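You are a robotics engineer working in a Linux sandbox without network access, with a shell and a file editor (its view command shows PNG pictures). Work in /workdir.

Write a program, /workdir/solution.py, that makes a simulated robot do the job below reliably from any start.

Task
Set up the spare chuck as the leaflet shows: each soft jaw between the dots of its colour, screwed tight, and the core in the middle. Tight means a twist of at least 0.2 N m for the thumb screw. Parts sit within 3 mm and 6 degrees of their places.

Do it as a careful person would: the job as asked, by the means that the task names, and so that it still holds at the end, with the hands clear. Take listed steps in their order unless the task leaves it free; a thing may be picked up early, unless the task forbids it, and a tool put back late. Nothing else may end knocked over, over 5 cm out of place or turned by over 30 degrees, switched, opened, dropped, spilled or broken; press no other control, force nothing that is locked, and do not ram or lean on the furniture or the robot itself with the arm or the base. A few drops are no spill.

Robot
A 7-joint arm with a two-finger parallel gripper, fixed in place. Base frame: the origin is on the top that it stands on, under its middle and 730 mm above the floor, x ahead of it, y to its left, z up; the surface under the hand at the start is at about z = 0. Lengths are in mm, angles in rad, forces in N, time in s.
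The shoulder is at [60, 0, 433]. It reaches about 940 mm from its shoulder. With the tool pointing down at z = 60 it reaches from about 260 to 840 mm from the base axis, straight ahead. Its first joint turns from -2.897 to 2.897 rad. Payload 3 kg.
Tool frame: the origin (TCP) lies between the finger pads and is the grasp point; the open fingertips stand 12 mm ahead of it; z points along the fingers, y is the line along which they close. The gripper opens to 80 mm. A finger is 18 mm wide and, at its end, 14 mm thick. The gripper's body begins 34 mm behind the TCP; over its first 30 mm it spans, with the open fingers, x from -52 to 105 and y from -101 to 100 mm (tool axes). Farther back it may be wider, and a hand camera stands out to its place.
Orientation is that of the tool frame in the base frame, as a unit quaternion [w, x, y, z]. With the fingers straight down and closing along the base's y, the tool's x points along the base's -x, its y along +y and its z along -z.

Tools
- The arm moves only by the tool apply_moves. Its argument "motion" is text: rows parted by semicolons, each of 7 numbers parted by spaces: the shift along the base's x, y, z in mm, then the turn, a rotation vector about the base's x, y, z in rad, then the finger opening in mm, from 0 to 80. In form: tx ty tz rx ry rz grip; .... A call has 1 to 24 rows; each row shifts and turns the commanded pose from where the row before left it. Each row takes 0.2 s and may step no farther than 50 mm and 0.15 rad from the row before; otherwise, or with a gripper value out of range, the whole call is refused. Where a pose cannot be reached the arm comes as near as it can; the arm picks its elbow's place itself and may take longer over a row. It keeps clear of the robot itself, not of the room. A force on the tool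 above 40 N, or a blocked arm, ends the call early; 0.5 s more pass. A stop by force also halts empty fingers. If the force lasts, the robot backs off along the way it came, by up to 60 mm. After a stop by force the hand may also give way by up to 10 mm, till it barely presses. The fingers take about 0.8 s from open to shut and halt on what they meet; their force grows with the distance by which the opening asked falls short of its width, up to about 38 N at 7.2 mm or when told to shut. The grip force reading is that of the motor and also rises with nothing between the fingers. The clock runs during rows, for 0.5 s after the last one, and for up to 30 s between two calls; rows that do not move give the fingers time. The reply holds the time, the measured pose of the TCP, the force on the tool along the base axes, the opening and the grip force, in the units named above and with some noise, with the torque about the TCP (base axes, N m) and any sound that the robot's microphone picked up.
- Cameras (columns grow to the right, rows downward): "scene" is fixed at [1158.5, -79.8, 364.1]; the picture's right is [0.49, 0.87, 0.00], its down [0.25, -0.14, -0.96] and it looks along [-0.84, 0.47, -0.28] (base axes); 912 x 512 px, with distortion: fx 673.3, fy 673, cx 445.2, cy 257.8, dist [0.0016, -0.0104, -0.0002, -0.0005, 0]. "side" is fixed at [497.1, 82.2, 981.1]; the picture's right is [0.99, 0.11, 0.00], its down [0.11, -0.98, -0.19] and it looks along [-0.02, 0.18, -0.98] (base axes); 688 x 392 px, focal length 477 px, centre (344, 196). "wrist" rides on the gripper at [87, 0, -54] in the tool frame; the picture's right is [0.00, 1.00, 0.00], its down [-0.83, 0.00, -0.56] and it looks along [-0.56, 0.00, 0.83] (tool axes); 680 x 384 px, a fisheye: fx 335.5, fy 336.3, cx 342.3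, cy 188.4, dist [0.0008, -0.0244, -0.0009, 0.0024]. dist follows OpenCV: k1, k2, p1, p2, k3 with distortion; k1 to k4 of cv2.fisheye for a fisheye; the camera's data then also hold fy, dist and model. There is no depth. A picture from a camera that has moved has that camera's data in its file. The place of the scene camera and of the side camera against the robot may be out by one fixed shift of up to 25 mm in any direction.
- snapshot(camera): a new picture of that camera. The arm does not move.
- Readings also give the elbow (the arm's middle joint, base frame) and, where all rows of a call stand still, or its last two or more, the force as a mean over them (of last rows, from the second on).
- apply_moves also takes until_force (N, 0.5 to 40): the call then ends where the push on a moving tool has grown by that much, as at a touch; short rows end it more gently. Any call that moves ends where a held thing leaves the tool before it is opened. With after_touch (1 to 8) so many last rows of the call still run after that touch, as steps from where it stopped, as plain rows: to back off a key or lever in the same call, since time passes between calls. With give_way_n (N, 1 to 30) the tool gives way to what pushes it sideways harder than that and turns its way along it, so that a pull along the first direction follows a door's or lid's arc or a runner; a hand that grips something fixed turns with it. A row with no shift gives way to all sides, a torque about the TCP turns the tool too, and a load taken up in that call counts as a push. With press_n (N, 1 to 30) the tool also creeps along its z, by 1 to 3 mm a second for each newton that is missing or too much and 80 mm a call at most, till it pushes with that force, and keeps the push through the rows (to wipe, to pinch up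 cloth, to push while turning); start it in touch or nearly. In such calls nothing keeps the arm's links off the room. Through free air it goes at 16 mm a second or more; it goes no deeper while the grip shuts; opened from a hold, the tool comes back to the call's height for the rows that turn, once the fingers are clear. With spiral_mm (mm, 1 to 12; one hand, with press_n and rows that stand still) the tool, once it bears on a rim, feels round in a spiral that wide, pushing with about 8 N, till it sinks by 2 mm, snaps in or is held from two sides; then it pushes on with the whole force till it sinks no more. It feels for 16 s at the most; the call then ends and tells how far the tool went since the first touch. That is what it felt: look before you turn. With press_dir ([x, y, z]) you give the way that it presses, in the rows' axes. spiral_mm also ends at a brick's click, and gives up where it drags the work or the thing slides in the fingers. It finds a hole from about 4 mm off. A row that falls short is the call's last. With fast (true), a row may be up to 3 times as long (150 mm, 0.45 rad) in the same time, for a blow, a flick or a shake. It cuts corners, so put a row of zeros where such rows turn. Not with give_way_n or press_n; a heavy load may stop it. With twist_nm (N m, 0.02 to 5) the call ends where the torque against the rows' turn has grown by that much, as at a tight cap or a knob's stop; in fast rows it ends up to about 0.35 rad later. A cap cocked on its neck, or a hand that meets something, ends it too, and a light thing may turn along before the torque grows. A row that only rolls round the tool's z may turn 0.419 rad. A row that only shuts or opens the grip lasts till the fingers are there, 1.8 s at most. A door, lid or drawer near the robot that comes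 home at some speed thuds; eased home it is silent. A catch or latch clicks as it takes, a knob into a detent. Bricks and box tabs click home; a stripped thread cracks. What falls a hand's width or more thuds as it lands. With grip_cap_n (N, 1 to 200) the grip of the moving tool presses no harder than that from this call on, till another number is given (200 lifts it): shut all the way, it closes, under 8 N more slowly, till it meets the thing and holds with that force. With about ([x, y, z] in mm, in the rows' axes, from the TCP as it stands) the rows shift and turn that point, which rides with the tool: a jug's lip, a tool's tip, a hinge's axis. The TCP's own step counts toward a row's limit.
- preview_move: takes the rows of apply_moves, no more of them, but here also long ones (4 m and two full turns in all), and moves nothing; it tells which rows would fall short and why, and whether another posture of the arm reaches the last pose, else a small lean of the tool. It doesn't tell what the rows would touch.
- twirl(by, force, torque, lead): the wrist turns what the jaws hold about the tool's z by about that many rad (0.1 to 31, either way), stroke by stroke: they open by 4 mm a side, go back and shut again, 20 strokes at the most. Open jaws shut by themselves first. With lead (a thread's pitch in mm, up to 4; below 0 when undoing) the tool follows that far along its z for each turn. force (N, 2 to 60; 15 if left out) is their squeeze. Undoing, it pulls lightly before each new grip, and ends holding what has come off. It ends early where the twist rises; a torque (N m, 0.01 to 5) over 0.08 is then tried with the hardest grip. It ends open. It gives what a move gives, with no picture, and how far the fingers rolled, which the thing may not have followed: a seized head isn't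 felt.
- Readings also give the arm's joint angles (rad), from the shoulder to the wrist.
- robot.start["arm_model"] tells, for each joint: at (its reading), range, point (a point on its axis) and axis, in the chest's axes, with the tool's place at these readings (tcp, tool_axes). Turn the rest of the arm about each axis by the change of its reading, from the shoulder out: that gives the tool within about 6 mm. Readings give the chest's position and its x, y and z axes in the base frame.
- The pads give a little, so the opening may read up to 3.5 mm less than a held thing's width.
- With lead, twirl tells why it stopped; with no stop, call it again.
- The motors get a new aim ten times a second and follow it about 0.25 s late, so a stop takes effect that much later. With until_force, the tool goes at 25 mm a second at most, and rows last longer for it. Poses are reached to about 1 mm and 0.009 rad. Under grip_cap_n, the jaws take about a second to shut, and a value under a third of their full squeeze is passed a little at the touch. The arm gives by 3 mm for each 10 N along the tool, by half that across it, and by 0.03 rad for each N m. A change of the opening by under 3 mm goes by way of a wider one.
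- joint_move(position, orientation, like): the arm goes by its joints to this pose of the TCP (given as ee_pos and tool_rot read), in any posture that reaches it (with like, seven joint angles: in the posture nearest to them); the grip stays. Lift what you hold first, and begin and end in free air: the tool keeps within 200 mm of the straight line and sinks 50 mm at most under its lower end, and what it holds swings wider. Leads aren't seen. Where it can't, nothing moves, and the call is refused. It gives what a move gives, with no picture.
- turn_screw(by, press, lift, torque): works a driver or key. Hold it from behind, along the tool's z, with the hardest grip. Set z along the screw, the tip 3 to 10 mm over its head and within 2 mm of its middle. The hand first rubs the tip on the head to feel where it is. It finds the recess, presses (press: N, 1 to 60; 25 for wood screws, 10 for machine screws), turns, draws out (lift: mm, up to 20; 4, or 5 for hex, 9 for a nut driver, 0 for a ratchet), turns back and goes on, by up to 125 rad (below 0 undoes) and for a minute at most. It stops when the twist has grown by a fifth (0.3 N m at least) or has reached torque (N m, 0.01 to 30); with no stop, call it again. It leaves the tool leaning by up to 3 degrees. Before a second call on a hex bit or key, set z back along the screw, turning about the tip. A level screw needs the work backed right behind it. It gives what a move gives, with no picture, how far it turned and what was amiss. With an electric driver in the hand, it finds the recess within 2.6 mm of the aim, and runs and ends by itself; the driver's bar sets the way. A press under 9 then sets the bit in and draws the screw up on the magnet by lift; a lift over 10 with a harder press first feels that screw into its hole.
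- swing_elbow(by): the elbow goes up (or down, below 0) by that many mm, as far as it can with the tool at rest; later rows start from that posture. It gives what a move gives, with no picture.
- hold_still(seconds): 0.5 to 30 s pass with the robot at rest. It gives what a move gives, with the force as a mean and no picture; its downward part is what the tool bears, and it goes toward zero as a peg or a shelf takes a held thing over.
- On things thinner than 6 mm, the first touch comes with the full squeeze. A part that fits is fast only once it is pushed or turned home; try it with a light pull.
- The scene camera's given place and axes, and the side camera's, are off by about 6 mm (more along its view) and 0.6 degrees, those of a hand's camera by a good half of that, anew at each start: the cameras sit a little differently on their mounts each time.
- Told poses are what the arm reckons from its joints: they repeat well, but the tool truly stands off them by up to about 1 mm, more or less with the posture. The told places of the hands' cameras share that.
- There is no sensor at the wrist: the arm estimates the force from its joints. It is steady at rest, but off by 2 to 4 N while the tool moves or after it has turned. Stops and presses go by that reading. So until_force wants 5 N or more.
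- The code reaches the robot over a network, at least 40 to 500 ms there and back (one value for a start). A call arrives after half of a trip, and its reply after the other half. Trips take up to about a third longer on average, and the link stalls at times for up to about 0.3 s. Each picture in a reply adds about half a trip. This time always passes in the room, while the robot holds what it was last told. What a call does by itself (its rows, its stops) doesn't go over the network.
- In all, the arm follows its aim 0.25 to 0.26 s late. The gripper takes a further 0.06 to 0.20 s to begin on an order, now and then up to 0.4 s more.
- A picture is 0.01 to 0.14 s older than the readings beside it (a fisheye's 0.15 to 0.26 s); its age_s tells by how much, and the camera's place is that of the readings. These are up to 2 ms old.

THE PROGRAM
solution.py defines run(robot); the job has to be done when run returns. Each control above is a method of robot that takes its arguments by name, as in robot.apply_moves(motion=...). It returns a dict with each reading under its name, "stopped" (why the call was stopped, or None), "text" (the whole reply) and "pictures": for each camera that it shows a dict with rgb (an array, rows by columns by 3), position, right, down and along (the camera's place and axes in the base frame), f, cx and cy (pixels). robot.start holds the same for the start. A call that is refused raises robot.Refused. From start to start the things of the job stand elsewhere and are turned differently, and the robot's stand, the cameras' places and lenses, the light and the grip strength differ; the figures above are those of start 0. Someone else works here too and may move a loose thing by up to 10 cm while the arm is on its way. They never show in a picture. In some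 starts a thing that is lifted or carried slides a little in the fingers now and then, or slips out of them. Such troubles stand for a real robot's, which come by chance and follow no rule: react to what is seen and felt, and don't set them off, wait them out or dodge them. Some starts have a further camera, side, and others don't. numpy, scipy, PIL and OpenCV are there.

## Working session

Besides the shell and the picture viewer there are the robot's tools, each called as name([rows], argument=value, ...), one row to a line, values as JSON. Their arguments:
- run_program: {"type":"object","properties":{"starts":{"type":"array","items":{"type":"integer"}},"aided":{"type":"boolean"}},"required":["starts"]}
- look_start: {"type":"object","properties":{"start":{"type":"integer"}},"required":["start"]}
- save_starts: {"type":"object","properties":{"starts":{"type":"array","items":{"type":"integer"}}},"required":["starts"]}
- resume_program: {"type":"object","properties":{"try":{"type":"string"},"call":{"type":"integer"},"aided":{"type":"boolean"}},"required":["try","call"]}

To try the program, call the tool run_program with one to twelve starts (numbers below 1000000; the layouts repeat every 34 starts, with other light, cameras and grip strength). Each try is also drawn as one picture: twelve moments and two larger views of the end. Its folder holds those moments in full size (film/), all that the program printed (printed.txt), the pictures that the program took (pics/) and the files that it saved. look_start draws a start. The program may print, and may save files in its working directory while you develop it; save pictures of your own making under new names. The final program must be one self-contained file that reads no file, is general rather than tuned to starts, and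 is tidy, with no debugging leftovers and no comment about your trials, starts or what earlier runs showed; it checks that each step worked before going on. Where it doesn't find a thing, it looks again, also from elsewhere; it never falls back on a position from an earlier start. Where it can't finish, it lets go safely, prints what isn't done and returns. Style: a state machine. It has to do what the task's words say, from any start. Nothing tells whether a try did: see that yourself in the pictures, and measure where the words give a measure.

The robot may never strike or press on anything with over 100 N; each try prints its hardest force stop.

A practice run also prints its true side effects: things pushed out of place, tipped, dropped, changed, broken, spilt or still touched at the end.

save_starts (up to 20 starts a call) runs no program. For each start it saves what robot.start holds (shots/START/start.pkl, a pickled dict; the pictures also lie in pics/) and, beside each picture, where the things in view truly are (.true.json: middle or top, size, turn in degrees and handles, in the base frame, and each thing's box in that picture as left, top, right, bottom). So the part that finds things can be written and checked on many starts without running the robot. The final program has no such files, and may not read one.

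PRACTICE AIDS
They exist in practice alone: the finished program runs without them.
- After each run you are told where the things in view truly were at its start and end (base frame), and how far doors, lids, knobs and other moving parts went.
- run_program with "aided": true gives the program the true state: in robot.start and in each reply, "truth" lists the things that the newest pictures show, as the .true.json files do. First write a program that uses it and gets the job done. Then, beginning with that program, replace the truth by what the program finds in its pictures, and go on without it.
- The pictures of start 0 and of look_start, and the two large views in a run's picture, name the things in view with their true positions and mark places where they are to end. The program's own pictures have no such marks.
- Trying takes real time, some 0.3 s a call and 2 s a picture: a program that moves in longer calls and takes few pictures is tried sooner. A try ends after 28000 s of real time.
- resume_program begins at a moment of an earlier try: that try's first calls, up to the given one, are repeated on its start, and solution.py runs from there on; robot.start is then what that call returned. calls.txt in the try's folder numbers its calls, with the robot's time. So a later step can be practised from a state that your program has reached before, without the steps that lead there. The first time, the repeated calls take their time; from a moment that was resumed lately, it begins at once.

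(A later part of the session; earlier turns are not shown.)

```bash
cd /workdir && ls && cat build.sh && wc -l src/* && cat src/a_geometry.py src/b_kit.py
```

```text
build.sh
cal0.npy
chk.py
collect.py
data.py
exlib.py
geo.py
lib.py
meas.py
mont.py
pics
pr.sh
prof.py
runs
shots
solution.py
src
start0
t1.py
t2.py
t3.py
t4.py
t5.py
t6.py
tab.py
tools_truth.py
viz.py
#!/bin/sh
# build.sh [extra files...] : concatenates the modules (and extras) into solution.py
cat src/[a-z]_*.py "$@" > solution.py && cp solution.py lib.py
  215 src/a_geometry.py
   95 src/b_kit.py
   99 src/c_arm.py
   66 src/d_scene.py
  253 src/e_pictures.py
  128 src/f_parts.py
  129 src/g_motion.py
  985 total
"""Set up the spare chuck as its leaflet shows.

The parts go in in the leaflet's order: depth stop, tenon blocks, soft jaws, thumb screws, core.
Everything is found with the wrist camera. Lengths are in mm, angles in rad, forces in N, and a
pose is a 4 x 4 matrix in the base frame unless its name says otherwise.
"""
from dataclasses import dataclass, field, replace
from enum import Enum, auto
from functools import cached_property, lru_cache

import cv2
import numpy as np
from scipy.spatial.transform import Rotation

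X, Y, Z = np.eye(3)


# ---------------------------------------------------------------------------------------------
# Poses and shapes
# ---------------------------------------------------------------------------------------------

def unit(vector):
    return vector / np.maximum(np.linalg.norm(vector, axis=-1, keepdims=True), 1e-9)


def turn(axis, angle):
    """Rotation matrices about unit axes; both arguments may be arrays."""
    axis, angle = np.asarray(axis, float), np.asarray(angle, float)[..., None, None]
    cross = np.cross(np.eye(3), axis[..., None, :])
    return np.eye(3) + np.sin(angle) * cross + (1 - np.cos(angle)) * (cross @ cross)


def pose(position=(0, 0, 0), rotation=np.eye(3)):
    position = np.asarray(position, float)
    result = np.zeros(np.broadcast_shapes(position.shape[:-1], rotation.shape[:-2]) + (4, 4))
    result[..., :3, :3], result[..., :3, 3], result[..., 3, 3] = rotation, position, 1
    return result


def shifted(frame, step):
    return pose(frame[..., :3, 3] + step, frame[..., :3, :3])


def nudged(frame, change):
    """The frame after a shift (change[:3]) and a turn about its own origin (change[3:])."""
    return pose(frame[:3, 3] + change[:3], Rotation.from_rotvec(change[3:]).as_matrix() @ frame[:3, :3])


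def outward(frame, points):
    """Points given in a frame (or in many frames), expressed in its parent frame."""
    return points @ np.swapaxes(frame[..., :3, :3], -1, -2) + frame[..., None, :3, 3]


def inward(frame, points):
    return (points - frame[:3, 3]) @ frame[:3, :3]


def turn_between(start, end):
    return Rotation.from_matrix(end[..., :3, :3] @ np.swapaxes(start[..., :3, :3], -1, -2)).as_rotvec()


def grid(*ranges):
    """All combinations of the given values, one to a row."""
    return np.stack(np.meshgrid(*ranges, indexing="ij"), -1).reshape(-1, len(ranges))


def circle(radius, centre, count):
    """Points and tangents of a level circle."""
    angle = (np.arange(count)[:, None] + 0.5) * 2 * np.pi / count
    cos, sin = np.cos(angle), np.sin(angle)
    return centre + radius * (cos * X + sin * Y), cos * Y - sin * X


def line(start, end, count):
    """Points and tangents of a straight edge, its corners left out."""
    start, end = np.asarray(start, float), np.asarray(end, float)
    share = np.arange(1, count + 1)[:, None] / (count + 1)
    return start + share * (end - start), np.ones_like(share) * unit(end - start)


def joined(edges):
    return tuple(np.concatenate(column) for column in zip(*edges))


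def square(side, centre, count):
    corners = np.asarray(centre) + side / 2 * np.array([X + Y, Y - X, -X - Y, X - Y])
    return joined([line(corners[i - 1], corners[i], count) for i in range(4)])


def overlap_of_slabs(start, step, half):
    """Where, as a share of its step, a ray enters and leaves the region |coordinate| < half."""
    step = np.where(np.abs(step) < 1e-9, 1e-9, step)
    near, far = (-half - start) / step, (half - start) / step
    return np.minimum(near, far), np.maximum(near, far)


class Box:
    def __init__(self, x, y, z, frame=pose()):
        low, high = np.sort([x, y, z]).T
        self.half = (high - low) / 2
        self.frame = frame @ pose((high + low) / 2)

    def distance(self, points):
        excess = np.abs(inward(self.frame, points)) - self.half
        return np.linalg.norm(np.maximum(excess, 0), axis=-1) + np.minimum(excess.max(-1), 0)

    def hides(self, eye, points):
        start = inward(self.frame, eye)
        enter, leave = overlap_of_slabs(start, inward(self.frame, points) - start, self.half - 0.2)
        return np.maximum(enter.max(-1), 0) < np.minimum(leave.min(-1), 1)

    def surface(self, spacing):
        points = grid(*[np.linspace(-1, 1, int(np.ceil(2 * h / spacing)) + 1) for h in self.half])
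        return outward(self.frame, points[np.abs(points).max(1) == 1] * self.half)

    def edges(self, eye, spacing):
        return self.twelve_edges(*np.clip(2 * self.half / spacing, 3, 40).astype(int))

    @lru_cache(maxsize=None)
    def twelve_edges(self, *counts):
        edges = []
        for axis, count in enumerate(counts):
            for corner in grid((-1, 1), (-1, 1)):
                ends = [np.insert(corner, axis, end) * self.half for end in (-1, 1)]
                edges.append(line(*outward(self.frame, np.array(ends)), count))
        return joined(edges)


class Barrel:
    """An upright cylinder, or a cone if the radius at its top differs."""

    def __init__(self, z, radius, top_radius=None, at=(0, 0)):
        self.centre, self.half = np.array([*at, np.mean(z)]), (z[1] - z[0]) / 2
        self.radii = np.array([radius, top_radius or radius])

    def radius_at(self, height):
        return np.interp(height, (-self.half, self.half), self.radii)

    def distance(self, points):
        local = points - self.centre
        radial = np.hypot(local[..., 0], local[..., 1]) - self.radius_at(local[..., 2])
        axial = np.abs(local[..., 2]) - self.half
        return np.hypot(np.maximum(radial, 0), np.maximum(axial, 0)) + np.minimum(np.maximum(radial, axial), 0)

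    def hides(self, eye, points):
        start, step = eye - self.centre, points - eye
        enter, leave = overlap_of_slabs(start[2], step[..., 2], self.half - 0.2)
        nearest = -(step[..., :2] @ start[:2]) / np.maximum((step[..., :2] ** 2).sum(-1), 1e-9)
        enter, leave = np.maximum(enter, 0), np.minimum(leave, 1)
        passing = start + np.clip(nearest, enter, leave)[..., None] * step
        inside = np.hypot(passing[..., 0], passing[..., 1]) < self.radius_at(passing[..., 2]) - 0.2
        return (enter < leave) & inside

    def surface(self, spacing):
        heights = np.linspace(-self.half, self.half, int(np.ceil(2 * self.half / spacing)) + 1)
        rings = [(self.radius_at(height), height) for height in heights]
        rings += [(radius, height) for rim, height in zip(self.radii, (-self.half, self.half))
                  for radius in np.arange(rim - spacing, 0, -spacing)]
        return np.concatenate([circle(radius, self.centre + height * Z, max(int(6.3 * radius / spacing), 4))[0]
                               for radius, height in rings])

    def edges(self, eye, spacing):
        ends = self.centre + np.outer((-self.half, self.half), Z)
        edges = [circle(radius, end, int(np.clip(6.3 * radius / spacing, 8, 90)))
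                 for radius, end in zip(self.radii, ends)]
        away = (eye - self.centre)[:2]
        lean = np.diff(self.radii)[0] / (2 * self.half) * (eye - self.centre)[2]
        spread = (self.radii.mean() + lean) / max(np.linalg.norm(away), 1e-6)
        if abs(spread) < 1:
            for angle in np.arctan2(away[1], away[0]) + np.arccos(spread) * np.array([-1, 1]):
                radial = np.cos(angle) * X + np.sin(angle) * Y
                edges.append(line(*(ends + np.outer(self.radii, radial)), max(int(2 * self.half / spacing), 2)))
        return joined(edges)


class Shape:
    """A union of solids, with the outlines of its holes and dots as marks."""

    def __init__(self, *solids, marks=()):
        self.solids, self.marks = solids, list(marks)

    def distance(self, points):
        return np.min([solid.distance(points) for solid in self.solids], axis=0)

    def hides(self, eye, points):
        return np.any([solid.hides(eye, points) for solid in self.solids], axis=0)

    @lru_cache(maxsize=None)
    def surface(self, spacing):
        points = np.concatenate([solid.surface(spacing) for solid in self.solids])
        return points[self.distance(points) > -0.1]

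    def edges(self, eye, spacing):
        """Points and tangents of the edges, outlines and marks that show from a place."""
        points, tangents = joined([solid.edges(eye, spacing) for solid in self.solids] + self.marks)
        shown = ~self.hides(eye, points)
        return points[shown], tangents[shown]


@dataclass(eq=False)
class Body:
    shape: Shape
    pose: np.ndarray

    @property
    def position(self):
        return self.pose[:3, 3]

    def distance(self, points):
        return self.shape.distance(inward(self.pose, points))

    def hides(self, eye, points):
        return self.shape.hides(inward(self.pose, eye), inward(self.pose, points))


# ---------------------------------------------------------------------------------------------
# The kit. The chuck's and the board's frames lie on the table under the chuck's axis, with y
# towards the leaflet; a part's frame lies in its middle, with z up as it is fitted.
# ---------------------------------------------------------------------------------------------

BOARD_TOP, RACK_TOP, CHUCK_FACE, MASTER_TOP, JAW_TOP = 8.0, 42.0, 48.0, 62.0, 86.0
STATIONS = {colour: pose(rotation=turn(Z, np.radians(angle)))
            for colour, angle in (("red", 90), ("yellow", 210), ("blue", 330))}
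DOT_RADIUS = 6.25
DOTS = {colour: outward(station, np.array([[57.4, -23.3, 48.2], [57.4, 23.3, 48.2]]))
        for colour, station in STATIONS.items()}


def station_marks(colour):
    points, tangents = joined([square(13, (37, 0, MASTER_TOP), 4), circle(4.2, (61, 0, MASTER_TOP), 8)])
    station = STATIONS[colour]
    return joined([(outward(station, points), tangents @ station[:3, :3].T)]
                  + [circle(DOT_RADIUS, dot, 20) for dot in DOTS[colour]])


CHUCK = Shape(Barrel((BOARD_TOP, CHUCK_FACE), 75),
              *[Box((24, 75), (-11, 11), (CHUCK_FACE, MASTER_TOP), station) for station in STATIONS.values()],
              marks=[circle(9, CHUCK_FACE * Z, 16)] + [station_marks(colour) for colour in STATIONS])
SHEET = Box((-420, 420), (-130, 190), (0, BOARD_TOP))
BOARD = Shape(SHEET, Box((156, 314), (-53, -27), (BOARD_TOP, RACK_TOP)), Box((153, 187), (63, 97), (BOARD_TOP, 23)))
LEAFLET_AND_WALL = Shape(Box((-235, 235), (0, 200), (-20, 305), pose((0, 203, 0), turn(X, np.radians(-28)))),
                         Box((-1500, 1500), (400, 600), (0, 1500)))
TABLE = Shape(Box((-2000, 2000), (-2000, 2000), (-200, 0)))
STAND = Shape(Box((-200, 147.5), (-130, 215), (70, 100)), Barrel((0, 70), 150, at=(-10, 30)),
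              Barrel((100, 300), 85, at=(60, 0)), Barrel((100, 1200), 30, at=(-160, 175)))

ROUND = [turn(Z, angle) for angle in np.arange(24) * np.pi / 12]
SQUARE = [turn(Z, angle) @ turn(X, flip) for angle in np.arange(4) * np.pi / 2 for flip in (0, np.pi)]
ON_SIDE, ON_END, INVERTED = turn(X, np.pi / 2), turn(Y, np.pi / 2), turn(X, np.pi)


@dataclass(eq=False)
class Kind:
    name: str
    colour: str
    shape: Shape
    symmetries: list    # turns that leave the part the same
    rests: list         # the ways it can stand or lie
    showy: tuple        # where its colour shows best
    holds: list         # where the pads may take it, the best place first
    entry: float        # how far it sinks from the rim of its seat
    finger_floor: float  # fingertips stay above this height on the part, so that it can go in

    @property
    def is_round(self):
        return self.symmetries is ROUND


STOP = Kind("depth stop", "yellow", Shape(Barrel((-20, -4), 8), Barrel((-4, 20), 12.25)),
            ROUND, [np.eye(3), ON_SIDE, INVERTED], (0, 0, 8), [(0, 0, 10)], 16, 7)
TENON = Kind("tenon block", "steel", Shape(Box((-6, 6), (-6, 6), (-11, 11))),
             SQUARE, [np.eye(3), ON_SIDE], (0, 0, 8), [(0, 0, 3)], 10, -1)
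JAW_SHAPE = Shape(Box((-27, 27), (-13, 13), (-12, 12)),
                  marks=[circle(4.5, (12, 0, 12), 16), circle(4.5, (12, 0, -12), 16), square(14, (-12, 0, -12), 5)])
JAWS = {colour: Kind(f"{colour} soft jaw", colour, JAW_SHAPE, [np.eye(3)],
                     [np.eye(3), ON_SIDE, ON_END],
                     (0, 0, 0), [(-4, 0, 2), (-16, 0, 2), (12, 0, 2)], 12, -12) for colour in STATIONS}
SCREW = Kind("thumb screw", "black", Shape(Barrel((-24, 9), 3.4), Barrel((9, 12), 7.5), Barrel((12, 24), 12.25)),
             ROUND, [np.eye(3), turn(X, np.radians(76)), INVERTED], (0, 0, 18), [(0, 0, 18)], 26, 10.5)
CORE = Kind("core", "copper", Shape(Barrel((-26.5, 3.5), 21.5), Barrel((3.5, 23), 14.75, 12.5),
                                    Barrel((23, 26.5), 12.5, 9.5)),
            ROUND, [np.eye(3), ON_SIDE, INVERTED], (0, 0, 3), [(0, 0, -2)], 14, -10.5)


@dataclass(eq=False)
class Part(Body):
    kind: Kind


@dataclass(eq=False)
class Seat:
    """One step of the leaflet: a kind of part and its place in the chuck's frame."""
    name: str
    kind: Kind
    place: np.ndarray
    filled: bool = False


def leaflet_steps():
    """The seats, step by step; within a step their order is free."""
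    def at(colour, radius, height):
        return STATIONS[colour] @ pose((radius, 0, height))

    return [[Seat("depth stop", STOP, pose((0, 0, 52)))],
            [Seat(f"tenon block at {colour}", TENON, at(colour, 37, 63)) for colour in STATIONS],
            [Seat(f"{colour} soft jaw", JAWS[colour], at(colour, 49, 74)) for colour in STATIONS],
            [Seat(f"thumb screw at {colour}", SCREW, at(colour, 61, 84)) for colour in STATIONS],
            [Seat("core", CORE, pose((0, 0, 98.5)))]]
```

```bash
cd /workdir && cat src/c_arm.py src/d_scene.py src/g_motion.py
```

```text
# ---------------------------------------------------------------------------------------------
# The arm and its hand
# ---------------------------------------------------------------------------------------------

CAMERA_PLACE = np.array([86.6, 0.0, -53.2])
CAMERA_SLANT = np.radians(34.2)
PAD_CORNERS = np.array([[-9, 0, 12], [9, 0, 12], [9, 0, -10], [-9, 0, -10]], float)
LINK_RADIUS = 62
PALM = Box((-32, 32), (-102, 102), (-105, -34))
HAND_BODY = Shape(PALM, Box((-52, -32), (-17, 17), (-80, -37)), Box((32, 108), (-22, 22), (-82, -39)),
                  Barrel((-250, -105), 48))


@lru_cache(maxsize=None)
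def fingers(opening):
    """The fingers in the tool frame, for an opening in whole mm."""
    sections = ((9, (0, 15), (-10, 12)), (10, (5, 22), (-22, -10)), (11, (10, 30), (-34, -22)))
    return Shape(*[Box((-x, x), side * (opening / 2 + np.array(y)), z) for side in (-1, 1) for x, y, z in sections])


def hand_points(opening):
    return np.concatenate([fingers(round(opening)).surface(9), HAND_BODY.surface(24)])


def hand_in_view(tool, opening):
    return [Body(fingers(round(opening)), tool), Body(Shape(PALM), tool)]


def tool_rotation(heading, pitch):
    """Fingers down and the camera facing along the heading; a pitch above 0 raises the camera."""
    return turn(Z, heading) @ np.diag([-1.0, 1.0, -1.0]) @ turn(Y, pitch)


def tilt_of(tool):
    return np.arccos(np.clip(-tool[..., 2, 2], -1, 1))


class Kinematics:
    """Forward and inverse kinematics for many postures at a time."""

    def __init__(self, start):
        model, chest = start["arm_model"], np.array(start["chest position"])
        self.zero = np.array(model["at"])
        self.low, self.high = np.array(model["range"]).T
        self.points, self.axes = chest + model["point"], unit(np.array(model["axis"]))
        self.tool = pose(chest + model["tcp"], Rotation.from_matrix(np.transpose(model["tool_axes"])).as_matrix())
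        self.shoulder = self.points[0]

    def forward(self, angles):
        """The tool's poses, and a point and the direction of each joint's axis."""
        turns = turn(self.axes, angles - self.zero)
        steps = pose(self.points - (turns @ self.points[:, :, None])[..., 0], turns)
        chain = [steps[:, 0]]
        for joint in range(1, 7):
            chain.append(chain[-1] @ steps[:, joint])
        chain = np.stack(chain, 1)
        points = (chain[..., :3, :3] @ self.points[:, :, None])[..., 0] + chain[..., :3, 3]
        return chain[:, -1] @ self.tool, points, (chain[..., :3, :3] @ self.axes[:, :, None])[..., 0]

    def seed(self, tools):
        wrist = tools[:, :3, 3] - 200 * tools[:, :3, 2] - self.shoulder
        azimuth, reach = np.arctan2(wrist[:, 1], wrist[:, 0]), np.hypot(wrist[:, 0], wrist[:, 1])
        roll = azimuth - np.arctan2(-tools[:, 0, 1], tools[:, 1, 1])
        middle = (self.low[6] + self.high[6]) / 2
        zero = np.zeros(len(tools))
        return np.c_[azimuth, np.interp(reach, (250, 750), (-0.1, 1.0)), zero,
                     np.interp(reach, (250, 750), (2.8, 1.2)), zero, zero + 0.8,
                     (roll - middle + np.pi) % (2 * np.pi) - np.pi + middle]

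    def solve(self, tools, seeds=None):
        """Postures with the elbow up and the joints off their stops, and whether each reaches its pose."""
        angles = np.clip(self.seed(tools) if seeds is None else seeds, self.low, self.high)
        for remaining in range(30, -1, -1):
            reached, points, axes = self.forward(angles)
            error = np.c_[(tools[:, :3, 3] - reached[:, :3, 3]) / 300, turn_between(reached, tools)]
            if not remaining:
                return angles, np.linalg.norm(error, axis=1) < 0.004
            columns = np.concatenate([np.cross(axes, reached[:, None, :3, 3] - points) / 300, axes], 2)
            jacobian = np.swapaxes(columns, 1, 2)
            wish = np.maximum(self.low + 0.3 - angles, 0) - np.maximum(angles - self.high + 0.3, 0)
            wish -= angles * (0, 0, 0.4, 0, 0.03, 0, 0)
            wish *= remaining > 4
            rest = error[..., None] - jacobian @ wish[..., None]
            step = wish + (columns @ np.linalg.solve(jacobian @ columns + 0.002 * np.eye(6), rest))[..., 0]
            step /= np.maximum(np.abs(step).max(1, keepdims=True) / 0.4, 1)
            angles = np.clip(angles + step, self.low, self.high)

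    def slack(self, angles):
        """How far postures are from a joint's stop and from the fully stretched arm."""
        stops = np.minimum(angles - self.low, self.high - angles).min(-1)
        return np.minimum(stops, angles[..., 3] - 0.55)

    def links(self, angles):
        """Centres of balls of LINK_RADIUS that cover the forearm and the wrist."""
        points = self.forward(angles)[1]
        share = np.linspace(0, 1, 5)[:, None]
        return points[:, None, 3] * (1 - share) + points[:, None, 5] * share


# ---------------------------------------------------------------------------------------------
# What is known of the bench
# ---------------------------------------------------------------------------------------------

FAR = 45.0              # clearances are not worked out beyond this
TALLEST_LOOSE = 62.0    # no loose part stands higher above the table


class Scene:
    def __init__(self):
        self.table, self.stand = Body(TABLE, pose()), Body(STAND, pose())
        self.board = self.chuck = None
        self.loose = []
        self.steps = leaflet_steps()

    @property
    def seats(self):
        return [seat for step in self.steps for seat in step]

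    @property
    def leaflet(self):
        return Body(LEAFLET_AND_WALL, self.board.pose)

    def fitted(self, seat):
        return Part(seat.kind.shape, self.chuck.pose @ seat.place, seat.kind)

    def obstacles(self, without=None):
        """Everything that stands above the table."""
        bodies = [self.stand] + self.loose
        if self.chuck:
            bodies += [self.board, self.chuck, self.leaflet]
            bodies += [self.fitted(seat) for seat in self.seats if seat.filled]
        return [body for body in bodies if body is not without]

    def ground_under(self, points):
        """Height of the table or of the board's sheet."""
        local = inward(self.board.pose, points) * (1, 1, 0) + Z
        return np.where(SHEET.distance(local) < 0, BOARD_TOP, 0.0)

    def bears(self, point, height, within):
        """Whether the table, the board or the chuck has an upper face at this height under or near a point."""
        points = np.r_[circle(within, point, 8)[0], [point]] * (1, 1, 0) + height * Z
        if height <= BOARD_TOP:
            return np.any((self.ground_under(points) == height) & (self.chuck.distance(points + 20 * Z) > 0))
        bodies = [self.chuck] + [self.fitted(seat) for seat in self.seats if seat.filled]
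        under, over = (np.min([body.distance(points + rise * Z) for body in bodies], 0) for rise in (-1, 1))
        return np.any((under < 0) & (over > 0))

    def clearance(self, points, without=None, padding=0.0):
        """For each set of points (the last axis but one), how near it comes to anything."""
        nearest = points[..., 2] - padding
        for body in self.obstacles(without):
            if isinstance(body, Part) or body is self.chuck:
                size = 100 if body is self.chuck else 35
                near = np.abs(points - body.position).max(-1) < size + FAR + np.max(padding)
                gap = np.full(near.shape, np.inf)
                gap[near] = body.distance(points[near])
            else:
                gap = body.distance(points)
            nearest = np.minimum(nearest, gap - padding)
        return np.minimum(nearest.min(-1), FAR)

    def in_sight(self, eye, points, without=None):
        return ~np.any([body.hides(eye, points) for body in self.obstacles(without)], axis=0)


# ---------------------------------------------------------------------------------------------
# Moving
# ---------------------------------------------------------------------------------------------

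class Setback(Exception):
    """A step did not go as planned; the job takes stock and tries again."""


class Arm:
    """The robot's controls and its last readings."""

    def __init__(self, robot):
        self.robot, self.kinematics = robot, Kinematics(robot.start)
        self.opening = 80.0     # the opening asked for; 0 while gripping
        self.note(robot.start)

    def note(self, reply):
        self.tool = pose(reply["ee_pos"], Rotation.from_quat(np.roll(reply["tool_rot"], -1)).as_matrix())
        self.angles, self.width = np.array(reply["joint angles"]), reply["width"]
        self.force, self.torque = np.array(reply["force"]), np.array(reply["torque"])
        self.stopped = reply["stopped"]
        return reply

    def call(self, control, **arguments):
        try:
            return self.note(getattr(self.robot, control)(**arguments))
        except self.robot.Refused as refusal:
            raise Setback(f"{control} was refused: {refusal}") from refusal

    @property
    def position(self):
        return self.tool[:3, 3]

    def rows(self, step, count, **options):
        row = " ".join(f"{value:.5f}" for value in (*step, self.opening))
        return self.call("apply_moves", motion=";".join([row] * count), **options)

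    def slide(self, goal, pace=40.0, **options):
        """Go straight to a pose near by, pace mm to a row."""
        step = np.r_[goal[:3, 3] - self.position, turn_between(self.tool, goal)]
        count = int(max(np.linalg.norm(step[:3]) / pace, np.linalg.norm(step[3:]) / 0.12)) + 1
        return self.rows(step / min(count, 24), min(count, 24), **options)

    def settle(self, goal):
        """Go to a pose near by and take out what the arm falls short by."""
        for _ in range(3):
            self.slide(goal, pace=20)
            if self.stopped or np.linalg.norm(goal[:3, 3] - self.position) < 0.6:
                return

    def set_opening(self, opening, **options):
        self.opening = float(np.clip(opening, 0, 80))
        return self.rows(np.zeros(6), 1, **options)

    def swing(self, angles):
        """Go to a posture by the joints, in legs that keep near the straight line."""
        tools = self.kinematics.forward(np.linspace(self.angles, angles, 5))[0]
        places = tools[:, :3, 3]
        bulge = np.linalg.norm(places - np.linspace(places[0], places[-1], 5), axis=1).max()
        if bulge > 150 or min(places[0, 2], places[-1, 2]) - places[:, 2].min() > 35:
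            self.swing((self.angles + angles) / 2)
        orientation = np.roll(Rotation.from_matrix(tools[-1, :3, :3]).as_quat(), 1)
        self.call("joint_move", position=places[-1].tolist(), orientation=orientation.tolist(), like=angles.tolist())
        if self.stopped:
            raise Setback(f"a move was stopped: {self.stopped}")


class Planner:
    """Chooses postures and routes that keep clear of the scene."""

    def __init__(self, arm, scene):
        self.arm, self.scene, self.kinematics = arm, scene, arm.kinematics

    def clearance(self, tools, angles, points, without=None):
        """Room around the arm's links and around points that ride with the tool."""
        return np.minimum(self.scene.clearance(outward(tools, points), without),
                          self.scene.clearance(self.kinematics.links(angles), without, LINK_RADIUS))

    def effort(self, start, goal):
        return np.abs(goal - start).max(-1)

    def route(self, goal, points):
        """Postures that lead to a goal, as low as the things on the bench allow."""
        ends = np.array([self.arm.angles, goal])
        tools = self.kinematics.forward(ends)[0]
        routes = [[]]
        for height in (160, 210, 280, 380):
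            rise = np.maximum(height - tools[:, 2, 3], 0)
            raised, reached = self.kinematics.solve(shifted(tools, np.outer(rise, Z)), ends)
            if reached.all():
                routes += [list(raised[rise > 0])]
        upright = np.array([[azimuth, -0.1, 0, 2.2, 0, 0.9, roll] for azimuth, roll in ends[:, [0, 6]]])
        routes += [route[:1] + list(upright) + route[1:] for route in routes if len(route) != 1]
        for route in routes:
            if self.is_clear([ends[0]] + route + [goal], points):
                return route + [goal]
        raise Setback("no clear route")

    def is_clear(self, postures, points):
        """Whether a route has room; next to its ends it may have as little as they have."""
        angles = np.concatenate([np.linspace(start, end, int(self.effort(start, end) / 0.05) + 2)
                                 for start, end in zip(postures, postures[1:])])
        tools = self.kinematics.forward(angles)[0]
        rooms = self.clearance(tools, angles, points), outward(tools, points)[..., 2].min(1) - TALLEST_LOOSE
        way = np.r_[0, np.cumsum(np.linalg.norm(np.diff(tools[:, :3, 3], axis=0), axis=1))]
        return all(np.all(room >= np.minimum(np.minimum(room[0] + 0.15 * way, room[-1] + 0.15 * (way[-1] - way)), 22) - 2)
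                   for room in rooms)

    def viewpoints(self, target, distance, points, slant=0.0, heading=None, avoid=(), without=None):
        """Postures from which the camera faces a target, the best first.

        Slant is the view's angle from straight down. Places near the eyes to avoid come last.
        """
        headings, slants = grid(np.arange(24) * np.pi / 12, np.radians([0, 12, 23, 34, 45, 56])).T
        rotations = tool_rotation(headings, CAMERA_SLANT - slants)
        eyes = target - distance * rotations @ (-np.sin(CAMERA_SLANT), 0, np.cos(CAMERA_SLANT))
        tools = pose(eyes - rotations @ CAMERA_PLACE, rotations)
        angles, usable = self.kinematics.solve(tools)
        usable &= (self.kinematics.slack(angles) > 0.15) & self.scene.in_sight(target, eyes, without)
        cost = 0.3 * self.effort(self.arm.angles, angles) + 2 * np.abs(slants - slant)
        if heading is not None:
            cost += 1 - np.cos(headings - heading)
        for eye in avoid:
            cost += 4 * np.exp(-(np.linalg.norm(eyes - eye, axis=1) / (0.5 * distance)) ** 2)
        for index in np.flatnonzero(usable)[np.argsort(cost[usable])]:
            if self.clearance(tools[[index]], angles[[index]], points)[0] > 20:
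                yield angles[index]
```

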